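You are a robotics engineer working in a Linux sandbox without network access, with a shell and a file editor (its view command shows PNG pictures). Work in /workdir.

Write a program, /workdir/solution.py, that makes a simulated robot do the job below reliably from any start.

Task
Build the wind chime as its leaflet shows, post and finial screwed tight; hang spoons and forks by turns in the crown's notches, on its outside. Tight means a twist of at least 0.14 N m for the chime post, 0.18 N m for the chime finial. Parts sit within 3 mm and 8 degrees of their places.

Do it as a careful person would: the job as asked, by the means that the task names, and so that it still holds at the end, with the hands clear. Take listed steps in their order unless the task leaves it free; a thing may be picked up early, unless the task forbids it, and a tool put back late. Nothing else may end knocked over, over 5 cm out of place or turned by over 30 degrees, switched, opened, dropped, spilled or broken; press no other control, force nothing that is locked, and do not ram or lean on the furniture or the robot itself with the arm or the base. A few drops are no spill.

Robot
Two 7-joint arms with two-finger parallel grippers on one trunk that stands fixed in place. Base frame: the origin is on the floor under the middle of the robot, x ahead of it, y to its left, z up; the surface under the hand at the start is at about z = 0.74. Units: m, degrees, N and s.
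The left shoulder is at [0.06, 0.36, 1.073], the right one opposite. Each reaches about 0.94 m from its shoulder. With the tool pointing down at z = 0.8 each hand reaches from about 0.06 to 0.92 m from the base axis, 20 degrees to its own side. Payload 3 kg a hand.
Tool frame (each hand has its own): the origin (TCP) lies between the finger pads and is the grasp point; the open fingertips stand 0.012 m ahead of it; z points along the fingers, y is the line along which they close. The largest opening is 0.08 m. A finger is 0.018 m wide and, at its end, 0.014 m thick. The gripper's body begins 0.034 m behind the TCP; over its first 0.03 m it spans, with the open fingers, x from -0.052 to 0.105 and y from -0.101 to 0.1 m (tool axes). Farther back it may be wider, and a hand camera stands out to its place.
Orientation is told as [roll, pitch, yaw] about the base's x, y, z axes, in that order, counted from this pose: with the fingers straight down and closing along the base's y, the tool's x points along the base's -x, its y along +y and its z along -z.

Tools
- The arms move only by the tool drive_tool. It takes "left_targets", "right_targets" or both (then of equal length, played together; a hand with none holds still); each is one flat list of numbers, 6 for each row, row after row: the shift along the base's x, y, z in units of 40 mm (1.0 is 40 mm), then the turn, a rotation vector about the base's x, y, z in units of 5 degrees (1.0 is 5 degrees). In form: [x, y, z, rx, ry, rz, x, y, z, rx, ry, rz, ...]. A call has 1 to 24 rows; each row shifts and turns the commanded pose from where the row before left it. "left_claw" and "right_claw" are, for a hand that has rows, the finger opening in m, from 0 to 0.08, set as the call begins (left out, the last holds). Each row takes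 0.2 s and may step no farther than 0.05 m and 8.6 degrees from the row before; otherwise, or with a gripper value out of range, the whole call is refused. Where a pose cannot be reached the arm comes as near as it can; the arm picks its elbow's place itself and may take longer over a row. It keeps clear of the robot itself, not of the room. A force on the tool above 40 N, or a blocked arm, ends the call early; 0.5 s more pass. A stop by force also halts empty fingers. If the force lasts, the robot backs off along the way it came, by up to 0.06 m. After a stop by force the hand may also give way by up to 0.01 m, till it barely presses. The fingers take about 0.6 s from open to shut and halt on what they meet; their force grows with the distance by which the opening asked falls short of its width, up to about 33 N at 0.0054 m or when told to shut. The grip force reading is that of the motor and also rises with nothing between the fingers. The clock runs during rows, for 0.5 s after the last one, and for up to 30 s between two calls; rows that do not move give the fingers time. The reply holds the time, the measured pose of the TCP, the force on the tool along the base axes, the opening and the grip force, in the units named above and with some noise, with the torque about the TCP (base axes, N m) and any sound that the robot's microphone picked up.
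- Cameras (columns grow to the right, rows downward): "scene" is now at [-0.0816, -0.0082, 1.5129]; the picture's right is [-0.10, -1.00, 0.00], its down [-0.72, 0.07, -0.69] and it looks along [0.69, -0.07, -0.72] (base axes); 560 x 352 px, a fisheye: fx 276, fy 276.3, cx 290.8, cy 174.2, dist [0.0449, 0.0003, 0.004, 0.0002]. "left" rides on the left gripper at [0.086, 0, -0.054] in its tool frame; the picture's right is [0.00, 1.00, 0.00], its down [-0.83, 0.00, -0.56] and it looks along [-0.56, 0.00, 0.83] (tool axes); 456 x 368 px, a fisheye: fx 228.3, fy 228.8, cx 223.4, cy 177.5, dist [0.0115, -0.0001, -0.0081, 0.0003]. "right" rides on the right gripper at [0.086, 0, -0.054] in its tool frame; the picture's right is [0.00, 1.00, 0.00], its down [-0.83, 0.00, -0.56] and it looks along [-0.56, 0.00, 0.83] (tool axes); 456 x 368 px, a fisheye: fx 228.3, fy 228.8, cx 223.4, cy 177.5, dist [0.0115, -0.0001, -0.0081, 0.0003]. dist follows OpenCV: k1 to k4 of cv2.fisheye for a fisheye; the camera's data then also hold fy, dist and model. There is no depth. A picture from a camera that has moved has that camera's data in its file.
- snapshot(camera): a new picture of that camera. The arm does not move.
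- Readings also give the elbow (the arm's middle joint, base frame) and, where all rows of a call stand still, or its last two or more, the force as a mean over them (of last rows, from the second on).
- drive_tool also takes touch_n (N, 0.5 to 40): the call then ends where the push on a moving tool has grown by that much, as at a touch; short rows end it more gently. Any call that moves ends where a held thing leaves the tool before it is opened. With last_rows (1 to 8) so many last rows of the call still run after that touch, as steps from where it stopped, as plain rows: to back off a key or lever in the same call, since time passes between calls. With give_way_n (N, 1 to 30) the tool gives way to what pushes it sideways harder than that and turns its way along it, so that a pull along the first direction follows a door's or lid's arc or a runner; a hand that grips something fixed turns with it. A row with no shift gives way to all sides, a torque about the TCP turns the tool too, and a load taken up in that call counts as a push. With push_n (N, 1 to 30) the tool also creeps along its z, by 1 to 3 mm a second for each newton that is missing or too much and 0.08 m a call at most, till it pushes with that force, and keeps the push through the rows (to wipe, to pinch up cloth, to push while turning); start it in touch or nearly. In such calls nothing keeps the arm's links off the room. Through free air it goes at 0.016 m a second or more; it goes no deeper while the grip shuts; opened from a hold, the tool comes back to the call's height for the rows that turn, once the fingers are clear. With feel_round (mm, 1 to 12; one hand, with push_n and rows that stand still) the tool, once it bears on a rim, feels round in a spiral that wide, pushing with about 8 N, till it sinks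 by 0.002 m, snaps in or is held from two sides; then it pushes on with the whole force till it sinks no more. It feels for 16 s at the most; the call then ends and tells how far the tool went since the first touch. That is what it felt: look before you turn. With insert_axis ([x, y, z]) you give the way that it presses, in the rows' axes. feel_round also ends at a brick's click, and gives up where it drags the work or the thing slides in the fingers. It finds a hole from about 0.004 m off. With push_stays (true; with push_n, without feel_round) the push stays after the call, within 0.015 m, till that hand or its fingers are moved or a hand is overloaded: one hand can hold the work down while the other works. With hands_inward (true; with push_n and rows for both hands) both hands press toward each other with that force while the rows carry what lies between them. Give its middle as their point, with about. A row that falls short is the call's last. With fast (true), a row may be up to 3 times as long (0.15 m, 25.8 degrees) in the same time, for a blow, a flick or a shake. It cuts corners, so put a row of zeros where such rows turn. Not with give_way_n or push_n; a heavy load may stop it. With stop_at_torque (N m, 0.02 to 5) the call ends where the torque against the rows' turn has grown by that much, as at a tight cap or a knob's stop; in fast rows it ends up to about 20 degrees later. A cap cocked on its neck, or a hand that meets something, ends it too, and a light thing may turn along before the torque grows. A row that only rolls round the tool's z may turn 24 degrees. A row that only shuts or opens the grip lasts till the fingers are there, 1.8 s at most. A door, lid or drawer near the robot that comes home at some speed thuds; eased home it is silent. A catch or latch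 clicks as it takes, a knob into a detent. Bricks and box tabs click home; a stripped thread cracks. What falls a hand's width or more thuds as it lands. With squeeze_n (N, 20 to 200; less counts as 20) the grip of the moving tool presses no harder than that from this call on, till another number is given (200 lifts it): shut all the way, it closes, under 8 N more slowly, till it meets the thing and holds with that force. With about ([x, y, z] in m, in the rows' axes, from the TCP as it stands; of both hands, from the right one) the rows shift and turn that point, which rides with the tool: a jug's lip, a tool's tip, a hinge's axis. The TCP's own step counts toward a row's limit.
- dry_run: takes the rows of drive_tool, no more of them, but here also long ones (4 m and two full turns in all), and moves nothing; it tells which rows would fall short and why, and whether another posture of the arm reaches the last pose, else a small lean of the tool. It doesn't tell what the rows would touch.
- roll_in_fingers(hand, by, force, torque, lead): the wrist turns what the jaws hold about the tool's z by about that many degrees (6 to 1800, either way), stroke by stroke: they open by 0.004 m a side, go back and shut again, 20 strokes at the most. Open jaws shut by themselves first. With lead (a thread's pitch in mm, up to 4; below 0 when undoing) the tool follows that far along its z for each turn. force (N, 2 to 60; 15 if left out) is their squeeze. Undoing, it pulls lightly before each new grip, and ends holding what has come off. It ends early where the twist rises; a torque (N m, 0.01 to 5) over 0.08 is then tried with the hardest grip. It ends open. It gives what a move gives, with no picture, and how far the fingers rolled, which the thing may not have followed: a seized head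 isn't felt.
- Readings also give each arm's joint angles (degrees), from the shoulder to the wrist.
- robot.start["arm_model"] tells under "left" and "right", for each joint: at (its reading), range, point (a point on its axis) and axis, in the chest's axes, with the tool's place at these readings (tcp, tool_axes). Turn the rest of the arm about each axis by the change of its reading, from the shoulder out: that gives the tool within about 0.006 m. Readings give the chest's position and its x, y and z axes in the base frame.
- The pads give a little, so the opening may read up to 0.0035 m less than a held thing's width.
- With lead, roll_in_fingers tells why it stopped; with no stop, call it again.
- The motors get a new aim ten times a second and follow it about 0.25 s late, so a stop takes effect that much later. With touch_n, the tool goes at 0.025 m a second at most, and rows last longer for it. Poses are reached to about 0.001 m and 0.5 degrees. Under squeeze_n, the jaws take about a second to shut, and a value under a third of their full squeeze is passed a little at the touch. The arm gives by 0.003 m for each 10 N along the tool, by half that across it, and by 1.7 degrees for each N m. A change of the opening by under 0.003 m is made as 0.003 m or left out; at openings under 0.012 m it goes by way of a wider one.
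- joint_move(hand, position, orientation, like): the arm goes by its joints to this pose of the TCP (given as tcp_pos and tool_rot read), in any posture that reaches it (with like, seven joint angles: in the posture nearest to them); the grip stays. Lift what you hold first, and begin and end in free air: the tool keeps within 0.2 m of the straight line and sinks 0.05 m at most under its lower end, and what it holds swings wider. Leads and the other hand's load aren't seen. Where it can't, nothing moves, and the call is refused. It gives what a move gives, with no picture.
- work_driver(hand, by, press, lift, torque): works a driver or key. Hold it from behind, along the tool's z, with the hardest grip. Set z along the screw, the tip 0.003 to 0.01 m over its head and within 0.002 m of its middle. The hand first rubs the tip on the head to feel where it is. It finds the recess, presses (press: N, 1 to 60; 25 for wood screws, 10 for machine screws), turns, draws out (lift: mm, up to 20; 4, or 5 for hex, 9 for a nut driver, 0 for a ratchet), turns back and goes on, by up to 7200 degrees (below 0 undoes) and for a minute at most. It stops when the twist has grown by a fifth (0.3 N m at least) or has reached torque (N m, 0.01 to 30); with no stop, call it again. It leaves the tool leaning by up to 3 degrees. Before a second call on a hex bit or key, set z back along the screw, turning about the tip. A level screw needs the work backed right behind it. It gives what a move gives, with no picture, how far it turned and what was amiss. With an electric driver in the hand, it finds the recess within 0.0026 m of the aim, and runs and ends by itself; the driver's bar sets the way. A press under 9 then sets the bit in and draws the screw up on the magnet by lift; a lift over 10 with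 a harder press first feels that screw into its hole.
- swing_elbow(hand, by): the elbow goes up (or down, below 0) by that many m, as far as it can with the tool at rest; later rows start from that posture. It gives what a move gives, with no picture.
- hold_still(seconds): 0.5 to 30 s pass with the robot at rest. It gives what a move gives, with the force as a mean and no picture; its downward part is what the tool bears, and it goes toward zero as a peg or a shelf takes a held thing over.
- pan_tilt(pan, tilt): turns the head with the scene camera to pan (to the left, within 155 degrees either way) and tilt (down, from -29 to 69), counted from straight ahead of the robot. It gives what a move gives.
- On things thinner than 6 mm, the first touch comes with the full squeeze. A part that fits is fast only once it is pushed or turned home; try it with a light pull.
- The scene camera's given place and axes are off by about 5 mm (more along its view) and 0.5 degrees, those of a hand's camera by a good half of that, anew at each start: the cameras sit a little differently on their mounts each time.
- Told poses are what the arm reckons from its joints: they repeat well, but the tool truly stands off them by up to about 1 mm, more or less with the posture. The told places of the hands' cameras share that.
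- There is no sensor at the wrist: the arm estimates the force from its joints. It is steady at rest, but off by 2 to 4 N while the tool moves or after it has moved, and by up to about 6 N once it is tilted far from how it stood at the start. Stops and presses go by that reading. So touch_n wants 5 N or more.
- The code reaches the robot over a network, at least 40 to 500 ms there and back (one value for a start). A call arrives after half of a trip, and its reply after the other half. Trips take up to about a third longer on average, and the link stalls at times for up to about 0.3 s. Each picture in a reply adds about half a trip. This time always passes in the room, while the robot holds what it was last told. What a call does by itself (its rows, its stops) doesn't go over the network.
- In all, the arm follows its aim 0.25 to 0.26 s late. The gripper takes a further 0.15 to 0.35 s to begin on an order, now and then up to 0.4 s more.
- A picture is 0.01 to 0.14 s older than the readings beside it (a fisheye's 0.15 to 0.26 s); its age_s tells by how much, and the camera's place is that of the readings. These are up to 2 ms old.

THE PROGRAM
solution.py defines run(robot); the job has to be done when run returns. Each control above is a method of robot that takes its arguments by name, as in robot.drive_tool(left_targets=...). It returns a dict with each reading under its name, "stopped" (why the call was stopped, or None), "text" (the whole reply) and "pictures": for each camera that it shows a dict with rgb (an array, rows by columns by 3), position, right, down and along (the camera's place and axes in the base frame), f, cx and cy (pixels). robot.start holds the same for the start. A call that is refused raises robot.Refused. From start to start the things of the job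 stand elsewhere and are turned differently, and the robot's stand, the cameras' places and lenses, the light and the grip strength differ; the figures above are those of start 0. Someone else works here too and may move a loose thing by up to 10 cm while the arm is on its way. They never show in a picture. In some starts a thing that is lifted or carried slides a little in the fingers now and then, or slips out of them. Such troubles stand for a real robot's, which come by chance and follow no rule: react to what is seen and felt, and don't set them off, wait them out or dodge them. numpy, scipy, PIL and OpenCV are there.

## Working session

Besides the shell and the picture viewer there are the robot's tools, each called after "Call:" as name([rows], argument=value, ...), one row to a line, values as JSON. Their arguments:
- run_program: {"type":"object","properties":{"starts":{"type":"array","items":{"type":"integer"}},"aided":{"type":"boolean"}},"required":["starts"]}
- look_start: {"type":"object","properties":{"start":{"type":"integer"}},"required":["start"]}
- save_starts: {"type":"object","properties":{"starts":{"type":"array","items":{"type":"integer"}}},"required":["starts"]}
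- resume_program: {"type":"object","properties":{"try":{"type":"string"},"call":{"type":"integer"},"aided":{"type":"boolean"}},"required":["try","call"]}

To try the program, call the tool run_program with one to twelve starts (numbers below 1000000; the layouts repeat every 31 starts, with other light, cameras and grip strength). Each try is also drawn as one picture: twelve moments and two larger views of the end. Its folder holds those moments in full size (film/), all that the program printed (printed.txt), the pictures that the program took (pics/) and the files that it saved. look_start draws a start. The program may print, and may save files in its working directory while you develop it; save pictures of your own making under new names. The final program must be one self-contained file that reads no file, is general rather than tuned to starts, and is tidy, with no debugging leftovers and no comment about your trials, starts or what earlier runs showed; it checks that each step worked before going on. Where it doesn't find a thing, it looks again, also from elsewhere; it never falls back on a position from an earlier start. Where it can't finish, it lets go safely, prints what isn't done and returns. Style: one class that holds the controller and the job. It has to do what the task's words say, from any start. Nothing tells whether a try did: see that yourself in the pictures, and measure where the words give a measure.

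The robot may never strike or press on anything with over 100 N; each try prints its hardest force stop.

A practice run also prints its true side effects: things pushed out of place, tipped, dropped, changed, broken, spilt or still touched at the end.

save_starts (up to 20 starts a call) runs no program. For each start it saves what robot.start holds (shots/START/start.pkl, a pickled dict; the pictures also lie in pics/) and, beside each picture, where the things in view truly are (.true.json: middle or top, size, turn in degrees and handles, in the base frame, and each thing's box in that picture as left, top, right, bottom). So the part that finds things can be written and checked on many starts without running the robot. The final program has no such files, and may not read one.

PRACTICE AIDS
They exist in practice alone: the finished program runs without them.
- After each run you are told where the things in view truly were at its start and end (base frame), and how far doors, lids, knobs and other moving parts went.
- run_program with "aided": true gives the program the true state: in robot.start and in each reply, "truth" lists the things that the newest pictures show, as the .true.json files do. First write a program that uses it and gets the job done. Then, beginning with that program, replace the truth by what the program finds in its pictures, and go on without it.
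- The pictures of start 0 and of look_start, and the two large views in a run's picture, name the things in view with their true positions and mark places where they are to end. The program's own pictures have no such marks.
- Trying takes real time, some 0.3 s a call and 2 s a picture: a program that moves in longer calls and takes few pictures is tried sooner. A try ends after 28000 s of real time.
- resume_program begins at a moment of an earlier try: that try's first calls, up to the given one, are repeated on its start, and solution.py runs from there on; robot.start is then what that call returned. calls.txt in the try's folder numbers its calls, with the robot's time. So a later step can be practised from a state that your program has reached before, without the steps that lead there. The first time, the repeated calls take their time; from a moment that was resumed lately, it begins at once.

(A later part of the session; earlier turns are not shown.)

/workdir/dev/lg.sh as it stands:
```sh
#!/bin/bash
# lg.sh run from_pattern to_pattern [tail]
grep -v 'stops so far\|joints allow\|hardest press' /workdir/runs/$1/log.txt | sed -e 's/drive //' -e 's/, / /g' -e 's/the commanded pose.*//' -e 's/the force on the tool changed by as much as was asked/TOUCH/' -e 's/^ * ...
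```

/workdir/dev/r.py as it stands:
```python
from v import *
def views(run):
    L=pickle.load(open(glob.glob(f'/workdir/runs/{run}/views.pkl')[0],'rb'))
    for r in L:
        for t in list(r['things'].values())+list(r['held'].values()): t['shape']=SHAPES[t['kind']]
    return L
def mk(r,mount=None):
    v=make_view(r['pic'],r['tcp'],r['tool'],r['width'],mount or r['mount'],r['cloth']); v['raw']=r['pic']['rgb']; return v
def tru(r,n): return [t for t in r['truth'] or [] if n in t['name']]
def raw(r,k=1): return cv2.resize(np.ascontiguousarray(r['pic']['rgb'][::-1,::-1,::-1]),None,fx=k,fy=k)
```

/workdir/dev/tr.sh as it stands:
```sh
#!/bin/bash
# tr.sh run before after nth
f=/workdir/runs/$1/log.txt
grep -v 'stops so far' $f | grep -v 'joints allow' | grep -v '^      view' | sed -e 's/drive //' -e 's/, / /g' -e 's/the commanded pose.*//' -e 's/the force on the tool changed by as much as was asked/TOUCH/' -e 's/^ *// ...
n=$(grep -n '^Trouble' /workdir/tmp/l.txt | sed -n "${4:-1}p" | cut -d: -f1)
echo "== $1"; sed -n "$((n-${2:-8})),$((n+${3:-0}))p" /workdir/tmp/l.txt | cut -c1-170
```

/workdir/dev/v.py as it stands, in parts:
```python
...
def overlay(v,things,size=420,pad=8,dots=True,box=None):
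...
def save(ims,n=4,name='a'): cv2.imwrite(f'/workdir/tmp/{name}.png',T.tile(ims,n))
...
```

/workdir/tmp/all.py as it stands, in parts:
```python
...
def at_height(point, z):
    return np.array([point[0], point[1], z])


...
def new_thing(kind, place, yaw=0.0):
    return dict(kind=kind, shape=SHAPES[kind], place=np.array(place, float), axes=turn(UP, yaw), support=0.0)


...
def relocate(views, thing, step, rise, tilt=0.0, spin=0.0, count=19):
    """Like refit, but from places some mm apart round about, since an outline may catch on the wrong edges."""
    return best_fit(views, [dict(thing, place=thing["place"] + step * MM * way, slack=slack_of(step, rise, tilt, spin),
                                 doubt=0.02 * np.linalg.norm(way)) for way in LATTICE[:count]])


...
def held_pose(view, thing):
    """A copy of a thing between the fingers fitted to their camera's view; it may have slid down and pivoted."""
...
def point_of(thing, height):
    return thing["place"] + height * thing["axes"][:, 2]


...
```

```bash
cd /workdir && dev/lg.sh 031_start28 "stack_part bead 1" "check_held" 60 150 | head -50; dev/lg.sh 031_start28 "Trouble: the bead 1" "#796" 1400 150 | grep -v "^peck\|^\.\|^>>\|^view" | head -60
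```

```text
#293 stack_part bead 1
#293 thread bead 1 0.255 0.06
#293 take_part bead 1 0.255
#293 make_room bead 1 . [0.6053 -0.0309 0.7411]
#293 study bead 1
#293 grasp left bead 1 .
#293 close_in left bead 1 .
#293 study bead 1
#293 park left
.294 l t566 [0.565 -0.0022 1.0701] [-0.1 0.2 -35.6] F [-1.1 0.6 -1.6] Tz 0.11 w 0.0796 0.1 q 2 16 37 102 -10 66 7
.295 l t568 [0.5003 0.3399 1.0698] [-0.1 -0.1 0.1] F [0.9 1.9 -1.0] Tz 0.15 w 0.0796 0.0 q -15 -19 17 138 6 60 -2
.296 joint l t570 [0.42 0.4505 1.0499] [0.1 0.0 0.0] F [-0.1 1.3 -0.8] Tz 0.15 w 0.0796 0.1 q -14 -30 0 152 0 58 -14
.297 l t572 [0.6171 0.2058 1.0497] [-0.1 0.2 -15.4] F [-1.4 0.8 -2.1] Tz 0.26 w 0.0796 0.1 q 0 7 16 114 -2 60 1
.298 l t574 [0.6184 0.2068 0.8355] [-0.1 -0.1 -15.3] F [-1.5 0.4 -0.1] Tz 0.15 w 0.0796 0.1 q 3 27 12 121 -10 33 7
view 61
close bead 1 [0.6198 0.2062 0.7455] [0. 0. 1.] 0.6
.300 l t576 [0.6196 0.2063 0.7927] [-0.1 -0.1 -15.3] F [-0.1 0.6 -0.2] Tz 0.1 w 0.0396 0.0 q 4 32 10 120 -11 29 8
view 62
close bead 1 [0.6201 0.2062 0.7452] [0. 0. 1.] 0.41
.302 l t578 [0.6202 0.2063 0.7631] [0.4 0.0 -15.3] F [-0.7 1.7 0.9] Tz 0.21 w 0.0396 0.1 q 6 36 9 118 -13 26 9
view 63
close bead 1 [0.6203 0.2063 0.745 ] [0. 0. 1.] 0.34
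.304 l t580 [0.6202 0.2057 0.803] [0.4 0.0 -15.3] F [0.0 1.1 -0.9] Tz 0.09 w 0.0396 0.0 q 5 31 10 120 -11 30 8
#304 search left bead 1
.305 l t582 [0.6205 0.2065 0.9998] [-0.2 0.1 -15.3] F [-1.8 1.2 -2.6] Tz 0.04 w 0.0396 0.2 q 2 10 14 117 -3 54 2
.306 l t583 [0.5465 0.1641 1.0002] [-0.1 -0.2 -15.7] F [0.9 2.3 -1.2] Tz 0.17 w 0.0396 0.1 q 5 1 17 129 0 50 6
view 64
.308 l t584 [0.5781 0.2796 1.0003] [-0.1 -0.1 -15.3] F [-1.3 1.5 -1.4] Tz 0.22 w 0.0396 0.1 q -2 1 11 129 0 50 -6
view 65
cand bead 1 [0.617 0.206 0.748] 0.84 0.56 [0. 0. 1.]
#309 close_in left bead 1 .
#309 study bead 1
.310 l t589 [0.6011 0.1944 1.0] [0.2 0.0 -145.5] F [-1.0 1.9 -1.3] Tz 0.12 w 0.0796 0.1 q -1 8 18 120 -3 52 -126
.311 l t591 [0.6011 0.1947 0.8024] [0.2 0.0 -145.4] F [-1.9 0.6 -0.5] Tz 0.17 w 0.0796 0.1 q 1 30 15 123 -15 29 -118
view 66
.313 l t594 [0.6276 0.19 0.8018] [-0.3 0.2 -55.3] F [0.4 1.4 0.1] Tz 0.19 w 0.0796 0.0 q 18 32 -1 117 2 31 -40
view 67
.315 l t598 [0.6343 0.217 0.8022] [0.3 0.2 34.5] F [-0.8 0.7 -0.6] Tz 0.16 w 0.0796 0.0 q 34 34 -19 117 20 33 36
view 68
study bead 1 [0.6259 0.2116 0.7605] -151 95 0.43
.317 l t601 [0.6344 0.217 0.8792] [0.1 -0.2 34.9] F [-0.7 2.6 -1.6] Tz 0.21 w 0.0796 0.0 q 36 25 -23 118 14 40 39
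.318 l t606 [0.6175 0.2066 0.8795] [-0.2 39.6 -125.0] F [-0.3 1.9 -2.1] Tz 0.1 w 0.0796 0.1 q 38 22 -16 123 -55 41 -57
.319 l t608 [0.6144 0.206 0.8795] [-0.1 46.2 -151.5] F [-0.3 0.6 -0.1] Tz 0.22 w 0.0796 0.1 q 40 20 -22 129 -91 26 -47
.320 l t609 [0.615 0.2054 0.8342] [0.0 46.2 -151.4] F [0.6 0.0 -1.1] Tz 0.22 w 0.0796 0.0 q 40 27 -21 126 -96 25 -39
view 69
close bead 1 [0.6244 0.2107 0.7589] [-0.881 -0.421 -0.216] 0.59
.322 l t610 [0.6125 0.2048 0.7943] [-0.5 45.8 -151.7] F [-0.5 1.0 -0.4] Tz 0.15 w 0.0396 0.0 q 40 33 -21 124 -99 24 -33
view 70
close bead 1 [0.6241 0.21 0.7583] [-0.881 -0.408 -0.239] 0.46
.324 l t612 [0.6123 0.2039 0.764] [0.5 45.9 -151.0] F [0.0 1.6 -0.2] Tz 0.11 w 0.0396 0.1 q 40 38 -20 121 -103 24 -27
Trouble: the bead 1 does not go on
#529 recover
#529 back_off left
#530 back_off right
#530 put_down [0.605 -0.0302 0.7411]
#534 release left
#536 park left
#539 park right
#539 find_lost
#539 stack_part bead 1
#539 thread bead 1 0.255 0.06
#539 take_part bead 1 0.255
#539 make_room bead 1 . [0.605 -0.0302 0.7411]
#539 study bead 1
#539 grasp left bead 1 .
#539 close_in left bead 1 .
#539 study bead 1
close bead 1 [0.6796 0.244 0.76 ] [0.373 -0.913 -0.166] 0.5
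close bead 1 [0.68 0.2437 0.7589] [0.345 -0.921 -0.182] 0.43
close bead 1 [0.6809 0.2437 0.7583] [0.271 -0.94 -0.209] 0.43
#549 carry_near left (-80.59,56.44)
#552 check_held left
held [-0.3 -0.5 0.4] [-0. 0.1 0. ] 0.43
#553 sight_tip -80.59 0.255 0.06
tip [0.6052 -0.0295 0.741 ] 0.54
#558 check_held left
held [-0.1 -0.1 0.2] [1.3 -0. 0. ] 0.44
#560 peck [0.6052 -0.0295 0.9961] (-80.59,57.66) 0 0.0009
Trouble: the bead 1 does not go on
#744 recover
#744 back_off left
#745 back_off right
#745 put_down [0.6052 -0.0295 0.7411]
#749 release left
#751 park left
#754 park right
#754 find_lost
#754 stack_part bead 1
#754 thread bead 1 0.255 0.06
#754 take_part bead 1 0.255
#754 make_room bead 1 . [0.6052 -0.0295 0.7411]
#754 study bead 1
#754 lay_aside crown [0.6052 -0.0295 0.7411]
#754 grasp left crown .
#754 close_in left crown .
#754 study crown
close crown [0.8035 0.1511 0.7478] [0.009 -0.006 1. ] 0.56
close crown [0.8039 0.1507 0.7483] [0.022 -0.017 1. ] 0.42
close crown [0.804 0.1507 0.7488] [0.028 -0.015 1. ] 0.43
#764 put_down [0.6052 -0.0295 0.7411]
#767 release left
#769 grasp left bead 1 .
#769 close_in left bead 1 .
#769 study bead 1
#769 search left bead 1
cand bead 1 [0.686 0.233 0.748] 0.83 0.58 [0. 0. 1.]
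#774 close_in left bead 1 .
#774 study bead 1
study bead 1 [0.6856 0.2333 0.7501] 0 0 0.47
close bead 1 [0.6864 0.2332 0.7487] [0. 0. 1.] 0.54
```

```bash
cd /workdir/dev && cat > t48.py <<'E'
from r import *
ims=[]
L=views('031_start28')
print([ (t['name'],t.get('middle')) for t in tru(L[61],'bead')])
for i in (61,62,63,66,67,68,69,70):
    r=L[i]; v=mk(r); t=L[i+1]['things'].get('bead 1')
    ims.append(overlay(v,[t],size=330,pad=14))
save(ims,4)
E
python t48.py
```

```text
[('chime bead', None), ('chime bead', None)]
```

View /workdir/tmp/a.png

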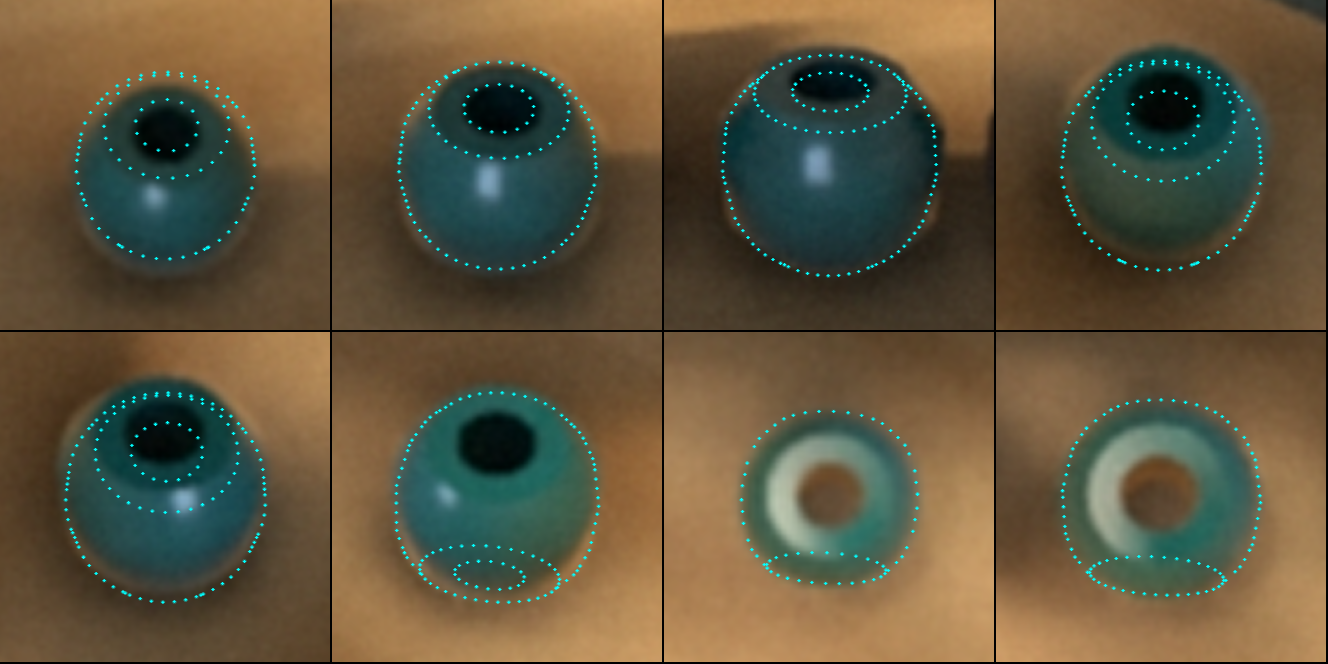

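```bash
cd /workdir/dev && cat > t48.py <<'E'
from r import *
L=views('031_start28')
print(tru(L[61],'bead'))
vs=[mk(L[i]) for i in (66,67,68)]
t=L[66]['things']['bead 1']; print(t['place'], L[61]['things']['bead 1']['place'], L[61]['things']['board']['place'], L[61]['mount'][0])
ims=[]
for z in (0.746,0.748,0.750):
    f=relocate(vs,dict(t,place=at_height(t['place'],z)),3,1.5); print(z,f['place'],f['support'])
ims+=[overlay(v,[f],size=330,pad=14) for v in vs]
vs=[mk(L[i]) for i in (61,62,63)]
for z in (0.746,0.748,0.750):
    f=relocate(vs,dict(t,place=at_height(t['place'],z)),3,1.5); print(z,f['place'],f['support'])
ims+=[overlay(v,[f],size=330,pad=14) for v in vs]
save(ims,3)
E
python t48.py; grep "^mount\|  mount" ../runs/031_start28/log.txt
```

```text
[{'name': 'chime bead', 'centre': [0.618, 0.207, 0.758], 'size': [0.024, 0.024, 0.02], 'yaw': -87.0, 'tilt': 0, 'foot_top_z': [0.748, 0.768]}, {'name': 'chime bead', 'centre': [0.59, 0.129, 0.758], 'size': [0.024, 0.024, 0.02], 'yaw': -77.0, 'tilt': 0, 'foot_top_z': [0.748, 0.768]}]
[0.6174 0.2064 0.7474] [0.6177 0.2063 0.7469] [0.7311 0.1871 0.7392] [ 0.0831  0.0027 -0.0549]
0.746 [0.6195 0.2085 0.7475] 0.3796579545449
0.748 [0.6173 0.2067 0.7502] 0.42832849195951955
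0.75 [0.6178 0.207  0.7509] 0.5223541220139939
0.746 [0.6191 0.2066 0.7476] 0.42494893413057855
0.748 [0.6171 0.207  0.7507] 0.5166959296194686
0.75 [0.6168 0.207  0.7509] 0.5161797911520782
mount left [ 84.6    3.08 -53.04] [0.63, 0.7, 0.62] [0.8039 0.1504 0.7475]
mount right [ 90.48   2.55 -50.65] [0.7, 0.45] [ 0.7403 -0.0731  0.74  ]
mount right [ 89.94   2.75 -51.28] [0.13] [ 0.7408 -0.0728  0.74  ]
mount right [ 86.67   1.57 -55.39] [0.64] [ 0.6486 -0.073   0.7403]
mount left [ 83.1    2.74 -54.87] [0.61] [ 0.608  -0.0311  0.7411]
```

View /workdir/tmp/a.png

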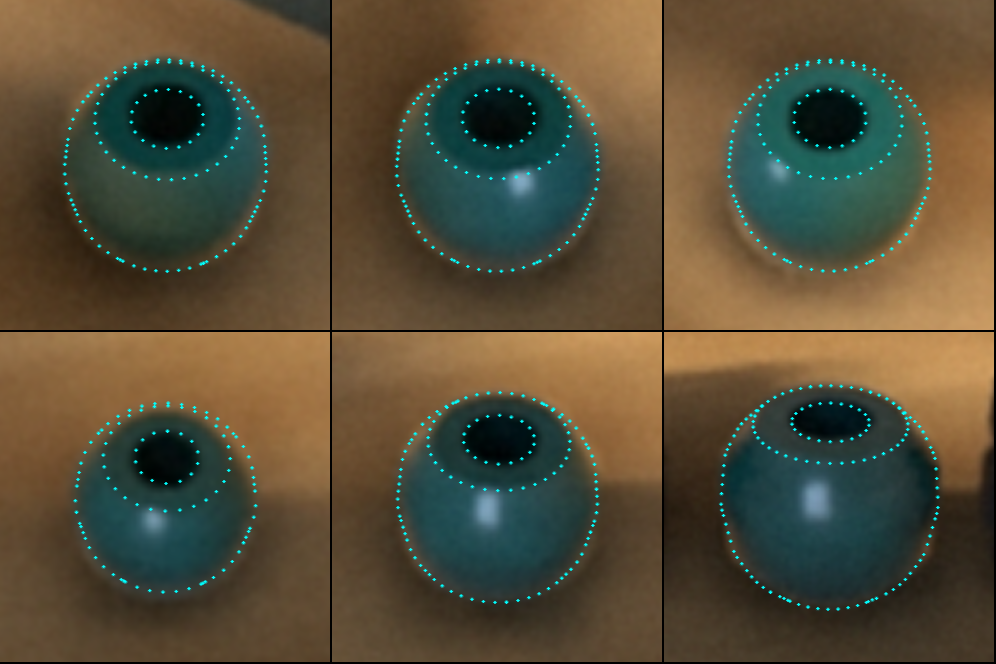

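```bash
cd /workdir && dev/tr.sh 031_start20 22 0 1 | grep -v "^\."; dev/tr.sh 031_start14 60 0 1 | grep -v "^\." ; grep -n "cand finial" runs/031_start14/log.txt | head -8; cd dev; cat > t48.py <<'E'
from r import *
L=views('031_start20'); ims=[]
for i,r in enumerate(L):
    if 'find_on_post left bead 2' in r['stage']:
        print(i); v=mk(r); f=r['things']['foot']; ims.append(raw(r)); ims.append(overlay(v,[new_thing('bead',point_of(f,0.196))],size=368,pad=30)); break
L=views('031_start14')
for i,r in enumerate(L):
    if 'finial' in r['stage']:
        print(i,r['stage'],r['things']['finial']['place'],[t['centre'] for t in tru(r,'finial')]); 
        if len(ims)<8: ims.append(overlay(mk(r),[r['things']['finial']],size=368,pad=50))
save(ims,4)
E
python t48.py | head -12
```

```text
== 031_start20
seat bead 2 [0.3 0.2 0.3] [0.41 0.32 0.32]
#389 search left bead 2
cand bead 2 [ 0.73  -0.138  0.74 ] 0.43 0.31 [0. 0. 1.]
cand bead 2 [ 0.787 -0.048  0.74 ] 0.43 0.32 [0. 0. 1.]
#394 park left
cand bead 2 [ 0.944 -0.472  0.74 ] 0.31 0.41 [0. 0. 1.]
cand bead 2 [ 0.845 -0.322  0.74 ] 0.26 0.35 [0. 0. 1.]
cand bead 2 [ 0.968 -0.478  0.74 ] 0.25 0.41 [0. 0. 1.]
cand bead 2 [ 0.728 -0.232  0.74 ] 0.23 0.31 [0. 0. 1.]
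cand bead 2 [ 0.731 -0.274  0.74 ] 0.21 0.39 [0. 0. 1.]
Trouble: the bead 2 is not on its seat
== 031_start14
cand rack [ 0.734 -0.248  0.74 ] 0.2 0.22 [0. 0. 1.]
cand rack [ 0.746 -0.36   0.74 ] 0.18 0.22 [0. 0. 1.]
#38 calibrate right (foot,rack)
mount right [ 87.13  -1.03 -44.62] [0.69 0.47] [ 0.789  -0.0387  0.7396]
wall -0.5899999999999997
#38 park right
#41 place_foot
spot [ 0.648 -0.032  0.74 ] 0.015 0.6733837019114737
#41 clear_way [0.648 -0.032 0.74]
#41 make_room finial . [0.648 -0.032 0.74]
#41 study finial
study finial [0.668  0.0935 0.74  ] 0 0 0.0
#48 search left finial
cand finial [0.595 0.068 0.74 ] 0.59 0.27 [-0.67 -0.74  0.  ]
#53 park left
cand finial [0.593 0.068 0.74 ] 0.52 0.21 [-0.78 -0.63  0.  ]
cand finial [0.95  0.329 0.74 ] 0.3 0.03 [ 0.84  0.32 -0.44]
cand finial [ 0.854 -0.256  0.74 ] 0.18 0.02 [ 0.55 -0.72 -0.43]
cand finial [ 0.86  -0.313  0.74 ] 0.13 0.01 [ 0.53 -0.74 -0.41]
#65 park left
#68 park right
cand finial [0.593 0.065 0.74 ] 0.62 0.23 [ 0.31  0.8  -0.52]
cand finial [0.839 0.194 0.748] 0.29 0.01 [ 0.55  0.76 -0.34]
cand finial [0.818 0.134 0.748] 0.25 0.01 [-0.6   0.66 -0.45]
cand finial [ 0.968 -0.313  0.74 ] 0.22 0.04 [-0.9   0.   -0.43]
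#77 park right
Trouble: the finial is not to be found
81:   cand finial [0.665 0.095 0.74 ] 0.67 0.26 [ 0.73 -0.42 -0.53]
82:   cand finial [0.926 0.368 0.74 ] 0.14 0.17 [-0.56 -0.77 -0.31]
83:   cand finial [ 0.854 -0.256  0.74 ] 0.12 0.01 [ 0.46 -0.75 -0.47]
134:   cand finial [0.595 0.068 0.74 ] 0.59 0.27 [-0.67 -0.74  0.  ]
148:   cand finial [0.593 0.068 0.74 ] 0.52 0.21 [-0.78 -0.63  0.  ]
149:   cand finial [0.95  0.329 0.74 ] 0.3 0.03 [ 0.84  0.32 -0.44]
150:   cand finial [ 0.854 -0.256  0.74 ] 0.18 0.02 [ 0.55 -0.72 -0.43]
151:   cand finial [ 0.86  -0.313  0.74 ] 0.13 0.01 [ 0.53 -0.74 -0.41]
90
10 /place_foot/clear_way/make_room finial/study finial [0.6607 0.0977 0.7585] []
11 /place_foot/clear_way/make_room finial/study finial [0.6607 0.0977 0.7585] []
12 /place_foot/clear_way/make_room finial/study finial [0.6607 0.0977 0.7585] []
13 /place_foot/clear_way/make_room finial/study finial/search left finial [0.6607 0.0977 0.7585] []
14 /place_foot/clear_way/make_room finial/study finial/search left finial [0.6607 0.0977 0.7585] []
15 /place_foot/clear_way/make_room finial/study finial/search left finial [0.6607 0.0977 0.7585] []
16 /place_foot/clear_way/make_room finial/study finial/search left finial [0.6607 0.0977 0.7585] []
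17 /place_foot/clear_way/make_room finial/study finial/search left finial [0.6607 0.0977 0.7585] []
18 /place_foot/clear_way/make_room finial/study finial/search left finial [0.6607 0.0977 0.7585] []
19 /place_foot/clear_way/make_room finial/study finial/search left finial [0.6607 0.0977 0.7585] []
20 /place_foot/clear_way/make_room finial/study finial/search left finial [0.6607 0.0977 0.7585] []
```

View /workdir/tmp/a.png

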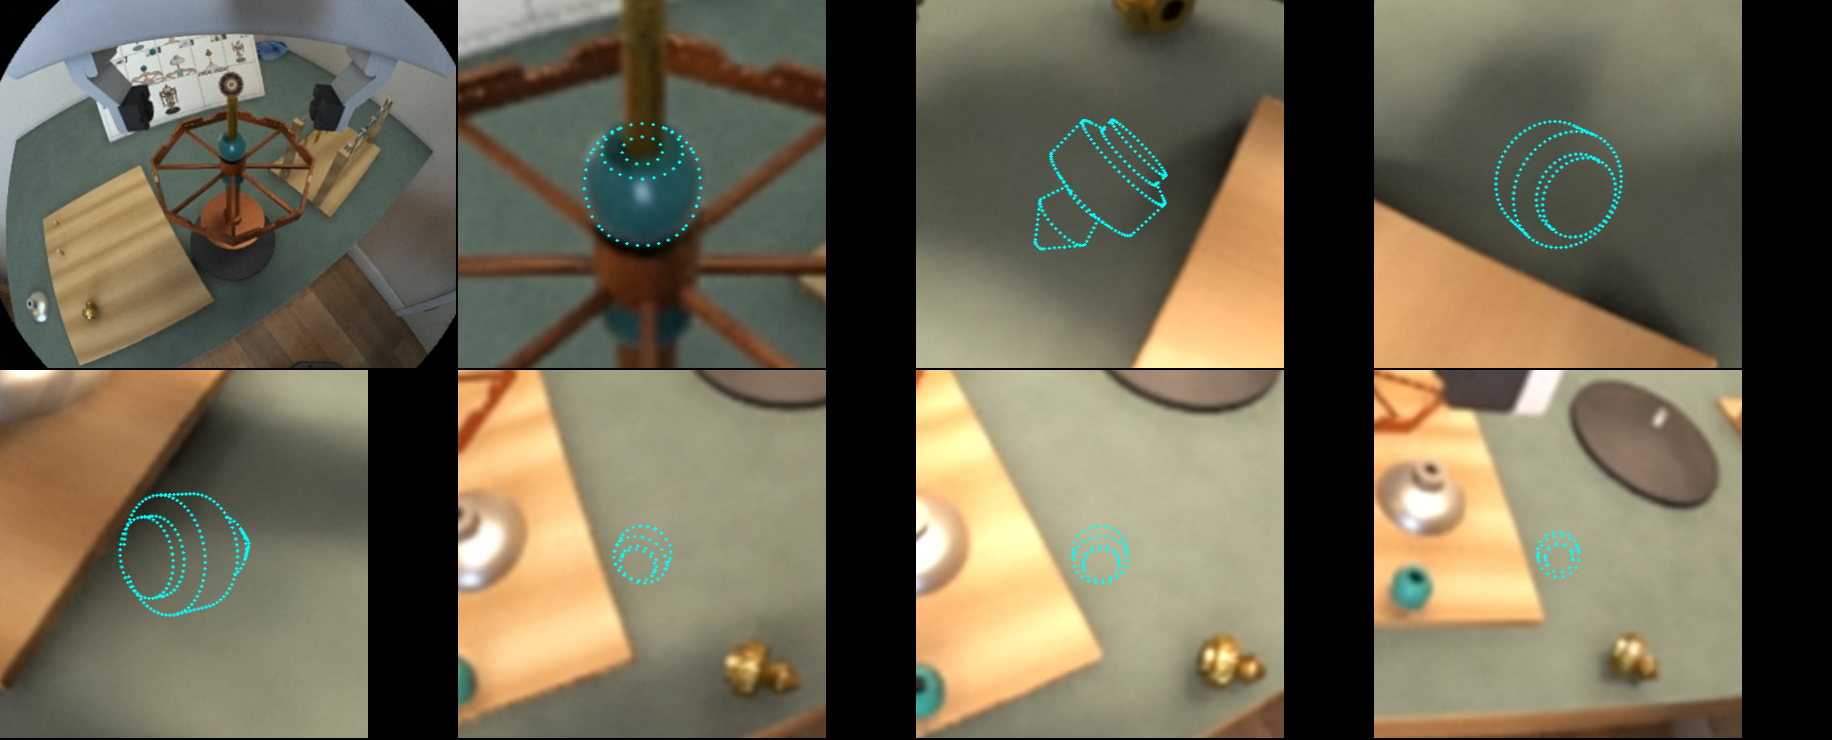

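```bash
cd /workdir && dev/tr.sh 031_start26 34 6 1 | cut -c1-150; dev/tr.sh 031_start15 14 30 1 | grep -v "^\.[0-9]* [lr] .* w 0.0[378]" | cut -c1-150
```

```text
== 031_start26
#129 check_held left
held [ 0.  -0.2  0.6] [-0.1  0.  -0. ] 0.62
#130 sight_tip -38.66 0.034 0
.131 l t216 [0.7299 0.0655 1.0138] [-0.1 -8.8 -38.6] F [-0.1 0.0 -2.5] Tz -0.04 w 0.0078 21.4 q 9 32 18 85 -8 56 -11
.132 l t219 [0.6472 -0.0385 1.0137] [-0.1 -8.8 -38.6] F [-0.4 -0.3 -2.7] Tz 0.11 w 0.0078 21.5 q 18 28 20 92 -10 53 1
.134 l t222 [0.5781 -0.1247 1.0141] [0.0 -8.1 -38.6] F [-0.2 -0.8 -2.3] Tz 0.11 w 0.0078 21.6 q 26 28 21 91 -13 54 12
tip [ 0.6104 -0.0812  0.74  ] 0.64
#135 check_held left
held [ 0.8 -0.2  0. ] [-0.  -0.2  0. ] 0.61
.137 l t224 [0.6103 -0.0816 1.0089] [0.3 -8.5 -38.7] F [0.5 -1.2 -1.8] Tz 0.19 w 0.0078 21.0 q 20 28 22 93 -13 53 8
#137 peck [0.6104 -0.0812 0.7745] (-38.66,8.49) 0 0.0009
.138 l t226 [0.611 -0.0815 0.9932] [-0.1 -8.8 -38.6] F [1.2 0.0 -2.5] Tz 0.08 w 0.0078 21.3 q 20 29 22 94 -14 50 8
.139 l t226 [0.6098 -0.081 0.9938] [-0.1 -8.8 -38.6] F [0.9 0.1 -2.8] Tz 0.04 w 0.0078 21.7 q 20 29 22 95 -13 50 8
.140 l t227 [0.6099 -0.081 0.9937] [-0.1 -8.8 -38.6] F [0.9 0.1 -2.9] Tz 0.04 w 0.0078 21.1 q 20 29 22 95 -13 50 8
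.141 l t228 [0.6097 -0.0798 0.994] [-0.1 -8.8 -38.6] F [0.5 0.5 -2.8] Tz 0.03 w 0.0078 21.4 q 20 28 22 95 -13 50 8
.142 l t231 [0.6098 -0.0799 0.9865] [-0.1 -8.8 -38.6] F [0.3 0.1 -2.2] Tz 0.06 w 0.0078 20.8 q 20 29 22 95 -14 49 8
>> 142 stopped in row 11 (left hand): TOUCH; 
peck 0 [0. 0.] [-0.3  0.5 -2.6] [0.3 0.1 -2.2] True
.143 l t233 [0.6098 -0.0801 0.9865] [-0.1 -8.8 -38.6] F [0.3 0.3 -1.9] Tz 0.05 w 0.0078 21.1 q 20 29 22 95 -14 49 8
>> 143 stopped in row 4 (left hand): TOUCH; 
sunk [0.     0.2    2.5656]
#143 release left
.144 l t234 [0.6098 -0.0801 0.9865] [-0.1 -8.8 -38.6] F [0.3 0.3 0.2] Tz 0.05 w 0.0219 0.1 q 20 29 22 95 -14 49 8
>> 144 heard: thud
.145 l t236 [0.6037 -0.0749 1.0357] [-0.1 -8.8 -38.6] F [0.8 -0.6 0.3] Tz 0.13 w 0.0219 0.1 q 19 25 23 94 -12 54 7
#145 straddle 0.243
.146 l t237 [0.6101 -0.0808 1.0357] [0.0 0.0 -38.6] F [1.6 -0.2 -0.5] Tz 0.03 w 0.045 0.2 q 22 32 22 81 -12 69 7
.147 l t238 [0.6107 -0.0822 1.0285] [-0.1 -0.1 -39.1] F [0.8 0.5 0.3] Tz 0.14 w 0.045 0.1 q 22 32 22 82 -12 69 6
.148 l t241 [0.6106 -0.0809 0.9836] [-0.1 -0.1 -38.6] F [1.7 -0.6 -0.4] Tz -0.09 w 0.045 0.1 q 22 34 21 85 -13 63 7
#148 roll post 1150
.149 roll_ l t244 [0.6107 -0.0808 0.9835] [-0.3 0.1 -38.6] F [1.8 -0.9 -0.8] Tz -0.09 w 0.0 16.5 q 22 34 21 85 -13 64 7
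>> 149 fingers rolled: 0.0
>> 149 strokes: 0
>> 149 stopped: the jaws are shut and hold nothing
Trouble: the post is not between the fingers
#149 recover
#149 back_off left
#149 back_off right
#149 park left
.150 l t245 [0.6101 -0.0809 1.0703] [0.2 0.2 -38.6] F [0.9 -2.3 -0.8] Tz 0.08 w 0.0 16.4 q 22 31 22 77 -12 74 6
.151 l t248 [0.5 0.3404 1.07] [-0.1 -0.1 -0.2] F [1.6 -0.8 -1.1] Tz 0.08 w 0.0 16.8 q -2 -18 4 139 2 60 1
== 031_start15
.157 l t260 [0.6122 0.0167 0.9948] [0.0 -7.6 -32.0] F [-1.6 2.1 -1.4] Tz 0.0 w 0.0078 25.8 q 14 19 19 108 -8 47 5
.158 l t261 [0.6122 0.0168 0.9946] [0.0 -7.6 -32.0] F [-1.6 1.7 -1.6] Tz 0.01 w 0.0078 25.7 q 14 19 19 108 -8 47 5
.159 l t262 [0.6112 0.0162 0.995] [0.0 -7.6 -32.0] F [-1.1 1.6 -1.3] Tz 0.04 w 0.0078 25.6 q 14 19 19 108 -8 47 5
.160 l t263 [0.6121 0.0161 0.9948] [0.0 -7.6 -32.0] F [-1.5 1.4 -1.2] Tz 0.03 w 0.0078 26.0 q 14 19 19 108 -8 47 5
.161 l t265 [0.6115 0.0164 0.9897] [0.0 -7.6 -32.0] F [-1.7 1.8 0.3] Tz 0.14 w 0.0078 25.7 q 14 20 19 108 -9 46 6
>> 161 stopped in row 8 (left hand): TOUCH; 
peck 0 [ 0.5 -0.9] [ 0.  -0.6 -0.6] [-1.7 1.8 0.3] True
.162 l t266 [0.6119 0.0161 0.9946] [0.0 -7.6 -32.0] F [-0.4 1.9 -2.5] Tz 0.16 w 0.0078 25.8 q 14 19 19 108 -8 47 5
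.163 l t267 [0.6127 0.0159 0.9945] [0.0 -7.6 -32.0] F [-1.0 1.9 -2.4] Tz 0.18 w 0.0078 26.0 q 14 19 19 108 -8 47 5
.164 l t268 [0.6123 0.0172 0.995] [0.0 -7.6 -32.0] F [-0.9 1.9 -2.1] Tz 0.13 w 0.0078 26.0 q 14 19 19 108 -8 47 5
.165 l t269 [0.613 0.0158 0.9949] [0.0 -7.6 -32.0] F [-1.3 2.2 -1.9] Tz 0.2 w 0.0078 25.8 q 14 19 19 108 -8 47 5
.166 l t270 [0.6124 0.0173 0.9953] [0.0 -7.6 -32.0] F [-1.2 1.6 -1.9] Tz 0.18 w 0.0078 25.9 q 14 19 19 108 -8 47 5
.167 l t272 [0.6118 0.0173 0.9877] [0.0 -7.6 -32.0] F [-0.9 1.0 1.5] Tz 0.21 w 0.0 19.0 q 14 20 19 108 -9 46 5
>> 167 stopped in row 8 (left hand): the held thing left the tool; 
Trouble: the post slipped out of the fingers
#167 recover
#167 back_off left
.168 l t274 [0.6117 0.0173 0.9877] [0.1 -7.6 -32.0] F [-0.9 1.3 1.5] Tz 0.21 w 0.0401 0.1 q 14 20 19 108 -9 46 5
.169 l t277 [0.6058 0.0199 1.038] [0.0 -7.6 -32.0] F [-0.6 1.1 0.0] Tz 0.2 w 0.0401 0.2 q 14 15 20 107 -6 52 4
#169 back_off right
#169 park left
.170 l t278 [0.6057 0.0201 1.0699] [0.1 -7.6 -32.1] F [-0.5 -1.6 0.2] Tz 0.16 w 0.0401 0.0 q 14 13 20 104 -6 56 3
.171 l t281 [0.5005 0.3398 1.0702] [-0.1 -0.1 0.2] F [-0.7 -0.1 1.1] Tz 0.19 w 0.0401 0.0 q -2 -18 4 138 2 60 1
.172 joint l t282 [0.4198 0.4493 1.05] [0.0 -0.1 0.0] F [-1.5 1.8 1.5] Tz 0.01 w 0.0401 0.1 q -14 -30 0 152 0 58 -14
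#172 park right
#172 find_lost
#172 find_on_post left post
chime [-0.3  0.3 -0. ] 0.6
seat post [0.7 0.  1. ] [0.17]
#175 search left post
cand post [ 0.653 -0.067  0.74 ] 0.25 0.17 [0.01 0.   1.  ]
cand post [0.61  0.007 0.753] 0.16 0.32 [ 0.88  0.47 -0.03]
cand post [0.812 0.123 0.753] 0.17 0.3 [-0.87 -0.49  0.03]
cand post [ 0.702 -0.173  0.753] 0.05 0.29 [-0.4   0.92 -0.04]
#180 park left
.183 joint l t297 [0.4209 0.4496 1.0496] [0.2 0.1 0.2] F [-1.7 0.2 1.6] Tz 0.06 w 0.0799 0.1 q -14 -30 0 152 0 58 -14
```

```bash
cd /workdir && for f in runs/03[01]_start*/log.txt; do echo -n "${f:5:11} "; awk '/set_on_thread post/{f=1} f&&/  peck 0 /{n++; l=$0} f&&/  sunk|Trouble/{sub(/^ *peck 0 /,"",l); sub(/\] \[[^]]*,.*/,"]",l); print n, l, $0; exit}' $f | tr -s ' ' | cut -c1-110; done; dev/lg.sh 031_start15 "set_on_thread post" "Trouble" 400 150 | grep "^peck\|^held\|^tip"; dev/lg.sh 030_start15 "set_on_thread post" "Trouble" 400 150 | grep "^peck\|^held\|^tip" | head -24
```

```text
030_start14 1 0 0 [ 0.3 0.6 -7.1] sunk [-0.0777 0.5865 7.622 ]
030_start15 13 0 -2 [-0.4 -0.7 -1. ] Trouble: the post does not go on
030_start16 1 0 0 [ 0.2 -0.1 -6.1] sunk [-0.2 0.1989 8.2559]
030_start17 3 1 0 [ 1.1 0.1 -6.7] sunk [-1.5 1. 9.075]
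030_start18 1 0 0 [ 0.4 0.3 -6.2] sunk [0.041 1.1877 9.2933]
030_start19 1 0 0 [-0.2 0.2 -6. ] sunk [-0.992 0.7867 7.8819]
030_start20 3 1 0 [ 0.5 -0.2 -7.1] sunk [-1.1992 -0.1976 8.2795]
030_start21 1 0 0 [-0.2 0.5 -6.1] sunk [0.2041 0.9727 8.2095]
030_start22 1 0 0 [ 0. 0.5 -7.3] sunk [-1.1032 1.548 8.421 ]
030_start23 1 0 0 [ 0.2 0.1 -7. ] sunk [-0.5391 0.5331 7.8319]
030_start24 2 -1 0 [-0.5 -0.4 -3.3] sunk [0. 0. 3.2949]
030_start25 1 0 0 [-0.2 -0.6 -6.6] sunk [-2.206 0.9182 7.5456]
031_start0/ 1 [0. 0.] [ 0.2 0.7 -6.8] sunk [-1.7713 0.8541 8.6924]
031_start1/ 1 [0. 0.] [ 0.4 0.1 -6.3] sunk [-0.2045 -0.0394 8.45 ]
031_start14 031_start15 6 [ 0.5 -0.9] [ 0. -0.6 -0.6] Trouble: the post slipped out of the fingers
031_start20 1 [0. 0.] [ 0.9 -0.1 -6.1] sunk [-1.5169 0.1929 7.7281]
031_start21 1 [0. 0.] [ 0.3 -0.3 -6.2] sunk [-0.7 -0.5 7.66]
031_start24 1 [0. 0.] [ 0.4 0.3 -5.8] sunk [-0.8824 0.4072 8.9877]
031_start26 1 [0. 0.] [-0.3 0.5 -2.6] sunk [0. 0.2 2.5656]
031_start27 7 [1. 0.] [ 1.2 0.2 -6.3] sunk [-0.3682 0.1879 8.9507]
031_start28 1 [0. 0.] [ 0.3 -0.2 -6.2] sunk [-1.2777 0.5874 9.3386]
031_start29 1 [0. 0.] [ 0.7 -0.6 -7.2] sunk [-0.0094 -0.3698 10.0716]
031_start30 1 [0. 0.] [ 0.5 -0.2 -6.7] sunk [-1.9862 1.0064 8.9655]
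held [-0.6 -0.5 0.1] [-0.1 0.1 -0. ] 0.55
tip [0.6111 0.0167 0.7395] 0.59
held [1.1 -0.5 -0.2] [-0.1 -0.3 -0. ] 0.58
peck 0 [0. 0.] [-0.7 -0. -0.7] [-0.7 0.4 -0.6] True
peck 0 [-1. 0.] [-0.8 -0.6 -0.5] [-0.6 0.5 -1.6] True
peck 0 [-0.5 0.9] [-0.7 1.1 -0.7] [-0.7 -0.1 -0.9] True
peck 0 [-0.5 -0.9] [-0.9 -0.3 -0.8] [-0.8 1.9 0.2] True
peck 0 [0.5 0.9] [-0.3 1.3 -0.5] [-0.9 0.7 0.4] True
peck 0 [0.5 -0.9] [0. -0.6 -0.6] [-1.7 1.8 0.3] True
held [-0.5 0.1 -0.1] [0.1 0.1 0. ] 0.57
tip [0.6096 0.0171 0.7412] 0.58
held [0.6 -0.3 0. ] [-0.1 -0.1 0. ] 0.59
peck 0 0 0 [0.2 -0. -1.2] [-0.6 -0.2 -0.7] True
peck 0 -1 0 [-0.4 -0.2 -1.2] [-0.8 0.8 -0.2] True
peck 0 1 0 [0. 0.4 -1.2] [-1.0 0.4 0.2] True
peck 0 0 1 [0.3 0.6 -1.2] [-1.3 1.2 -0.1] True
peck 0 0 -1 [0.4 -1.2 -1.2] [-0.5 2.1 -1.6] True
peck 0 -1 -1 [-0.4 -0.8 -1.2] [0.6 1.5 -0.8] True
peck 0 1 1 [0.9 0.7 -1.1] [-0.3 2.2 0.1] True
peck 0 -1 1 [-0.5 1.1 -1.2] [-0.3 1.5 0.7] True
peck 0 1 -1 [0.4 -0.8 -1.1] [-1.0 1.8 0.0] True
peck 0 -2 0 [-1.8 0.3 -1.1] [-1.9 2.5 -0.4] True
peck 0 2 0 [1.7 0.3 -1.2] [-1.0 0.5 -1.4] True
peck 0 0 2 [0.5 1.6 -1.1] [-0.7 1.1 -0.7] True
peck 0 0 -2 [-0.4 -0.7 -1. ] [-1.0 0.9 -0.7] True
```

```bash
cd /workdir && dev/lg.sh 031_start15 "Trouble: the post slipped" "XXX" 400 150 | grep -v "^\.\|^view" | head -70 | cut -c1-110; cd dev; cat > t48.py <<'E'
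from r import *
L=views('031_start15'); ims=[]
for i,r in enumerate(L):
    if 'fit_post' in r['stage'] or 'recover' in r['stage']:
        p=tru(r,'post'); f=tru(r,'foot')
        if 'find_on_post' in r['stage'] or len(ims) in (1,2): ims.append(raw(r))
        if 'sight_tip' in r['stage'] or 'find_on' in r['stage']: print(i,r['stage'][-40:],r['tcp'],[(t['centre'],t['tilt']) for t in p+f])
save(ims[:3],3)
E
python t48.py | head -12
```

```text
Trouble: the post slipped out of the fingers
#167 recover
#167 back_off left
#169 back_off right
#169 park left
#172 park right
#172 find_lost
#172 find_on_post left post
chime [-0.3 0.3 -0. ] 0.6
seat post [0.7 0. 1. ] [0.17]
#175 search left post
cand post [0.653 -0.067 0.74 ] 0.25 0.17 [0.01 0. 1. ]
cand post [0.61 0.007 0.753] 0.16 0.32 [0.88 0.47 -0.03]
cand post [0.812 0.123 0.753] 0.17 0.3 [-0.87 -0.49 0.03]
cand post [0.702 -0.173 0.753] 0.05 0.29 [-0.4 0.92 -0.04]
#180 park left
cand post [0.959 0.005 0.74 ] 0.27 0.46 [0. 0. 1.]
cand post [0.914 0.008 0.74 ] 0.34 0.38 [0. 0.01 1. ]
cand post [0.863 0.008 0.74 ] 0.12 0.36 [-0. -0.02 1. ]
cand post [0.824 0.011 0.74 ] 0.26 0.3 [0. 0.01 1. ]
cand post [0.816 0. 0.753] 0.24 0.34 [1. 0.03 -0.05]
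cand post [1.048 0. 0.753] 0.3 0.35 [-1. 0. -0.03]
cand post [0.715 -0.164 0.753] 0.01 0.3 [0.47 -0.88 -0.02]
cand post [0.821 -0.372 0.753] 0.01 0.31 [-0.47 0.88 -0.03]
cand post [0.543 -0.14 0.753] -0.11 0.25 [0.46 0.89 -0.06]
#192 fit_post
#192 set_on_thread post 0.034 0
#192 thread post 0.034 0
#192 take_part post 0.034
#192 make_room post . [0.6111 0.0167 0.7405]
#192 study post
#192 make_room post . [0.6111 0.0167 0.7405]
#192 study post
#192 lay_aside post [0.6111 0.0167 0.7405]
#192 grasp left post .
#192 close_in left post .
#192 study post
#192 search left post
#197 park left
cand post [0.953 0.005 0.74 ] 0.34 0.43 [0. 0.01 1. ]
cand post [0.899 0.008 0.74 ] 0.36 0.32 [0. 0.01 1. ]
cand post [0.86 0.011 0.74 ] 0.28 0.3 [-0. 0. 1.]
cand post [0.617 -0.16 0.74 ] 0.03 0.25 [-0.01 -0.01 1. ]
cand post [0.808 0. 0.753] 0.24 0.33 [1. 0.02 -0.04]
cand post [1.04 0. 0.753] 0.28 0.35 [-1. -0. -0.04]
cand post [0.612 0.008 0.753] 0.11 0.3 [1. -0.02 -0.04]
cand post [0.844 0.008 0.753] 0.09 0.32 [-1. 0.02 -0.03]
cand post [0.715 -0.164 0.753] 0.01 0.31 [0.47 -0.88 -0.02]
cand post [0.821 -0.372 0.753] 0.01 0.32 [-0.46 0.89 -0.03]
#209 close_in left post .
#209 study post
#209 search left post
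#214 park left
cand post [0.908 0.008 0.74 ] 0.29 0.3 [0. 0.01 1. ]
cand post [0.965 0.008 0.74 ] 0.28 0.45 [0. 0. 1.]
cand post [0.938 0.008 0.74 ] 0.35 0.41 [0. 0.01 1. ]
cand post [0.818 0.011 0.74 ] 0.24 0.29 [0. 0.02 1. ]
cand post [0.82 0. 0.753] 0.24 0.34 [1. 0.02 -0.05]
cand post [1.052 0. 0.753] 0.22 0.37 [-1. -0. -0.03]
cand post [0.719 -0.172 0.753] 0.01 0.31 [0.47 -0.88 -0.03]
cand post [0.825 -0.38 0.753] 0.01 0.32 [-0.47 0.88 -0.03]
cand post [0.543 -0.144 0.753] -0.06 0.22 [0.44 0.9 -0.01]
#226 close_in left post .
#226 study post
#226 search left post
#231 park left
cand post [0.908 0.008 0.74 ] 0.29 0.32 [0. 0.01 1. ]
cand post [0.962 0.005 0.74 ] 0.28 0.48 [0. 0. 1.]
cand post [0.821 0.011 0.74 ] 0.27 0.29 [0. 0.01 1. ]
cand post [0.872 0.008 0.74 ] 0.23 0.3 [0. -0. 1.]
34 set_on_thread post/thread post/sight_tip [0.6426 0.0638 1.0152] [([0.643, 0.063, 0.916], 0), ([0.612, 0.016, 0.757], 0)]
35 set_on_thread post/thread post/sight_tip [ 0.5835 -0.0297  1.0157] [([0.584, -0.03, 0.916], 0), ([0.612, 0.016, 0.757], 0)]
36 st/thread post/sight_tip/check_held left [ 0.5835 -0.0297  1.0157] [([0.584, -0.03, 0.916], 0), ([0.612, 0.016, 0.757], 0)]
37 recover/find_lost/find_on_post left post [0.5682 0.0435 1.0256] [([0.586, 0.046, 0.878], 20), ([0.612, 0.016, 0.757], 0)]
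```

View /workdir/tmp/a.png

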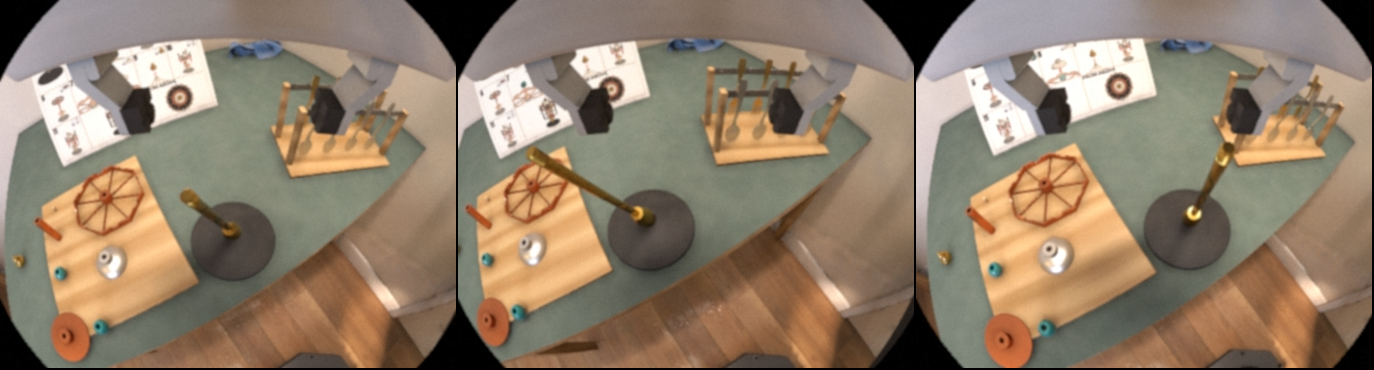

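```bash
cd /workdir/dev && cat > t48.py <<'E'
from r import *
ims=[]
for run in ('031_start15','031_start26','031_start27','031_start21'):
    L=views(run)
    idx=[i for i,r in enumerate(L) if 'thread post' in r['stage'] and 'check_held' in r['stage']][:2]
    for i in idx:
        r=L[i]; v=mk(r); h=r['held']['left']; t=dict(h,place=r['tcp']+r['tool']@h['place'],axes=r['tool']@h['axes'])
        f=held_pose(v,t); print(run,i,((f['place']-r['tcp'])@r['tool']*1000).round(1),[t['centre'] for t in tru(r,'post')],point_of(f,0.1165))
        ims.append(overlay(v,[f],size=340,box=(point_of(f,0.03),34)))
save(ims,4)
E
python t48.py | head -12
```

```text
031_start15 33 [ 30.1  -0.8 213.5] [[0.729, 0.165, 0.904]] [0.7285 0.1652 0.9038]
031_start15 36 [ 29.   -0.6 213.9] [[0.584, -0.03, 0.916]] [ 0.5841 -0.0303  0.9164]
031_start26 31 [ 32.5  -0.2 212.2] [[0.729, 0.067, 0.904]] [0.7299 0.0663 0.9025]
031_start26 34 [ 31.9   0.2 212.2] [[0.577, -0.123, 0.918]] [ 0.5775 -0.1241  0.916 ]
031_start27 41 [ 30.4  -0.3 210.6] [[0.743, 0.121, 0.905]] [0.7428 0.1218 0.9049]
031_start27 44 [ 29.9  -0.  211.3] [[0.602, -0.078, 0.916]] [ 0.6016 -0.0776  0.9159]
031_start21 39 [ 29.5  -0.2 213.1] [[0.713, 0.169, 0.894]] [0.7121 0.1696 0.894 ]
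031_start21 42 [ 29.    0.  213.1] [[0.573, -0.031, 0.915]] [ 0.5729 -0.0304  0.9151]
```

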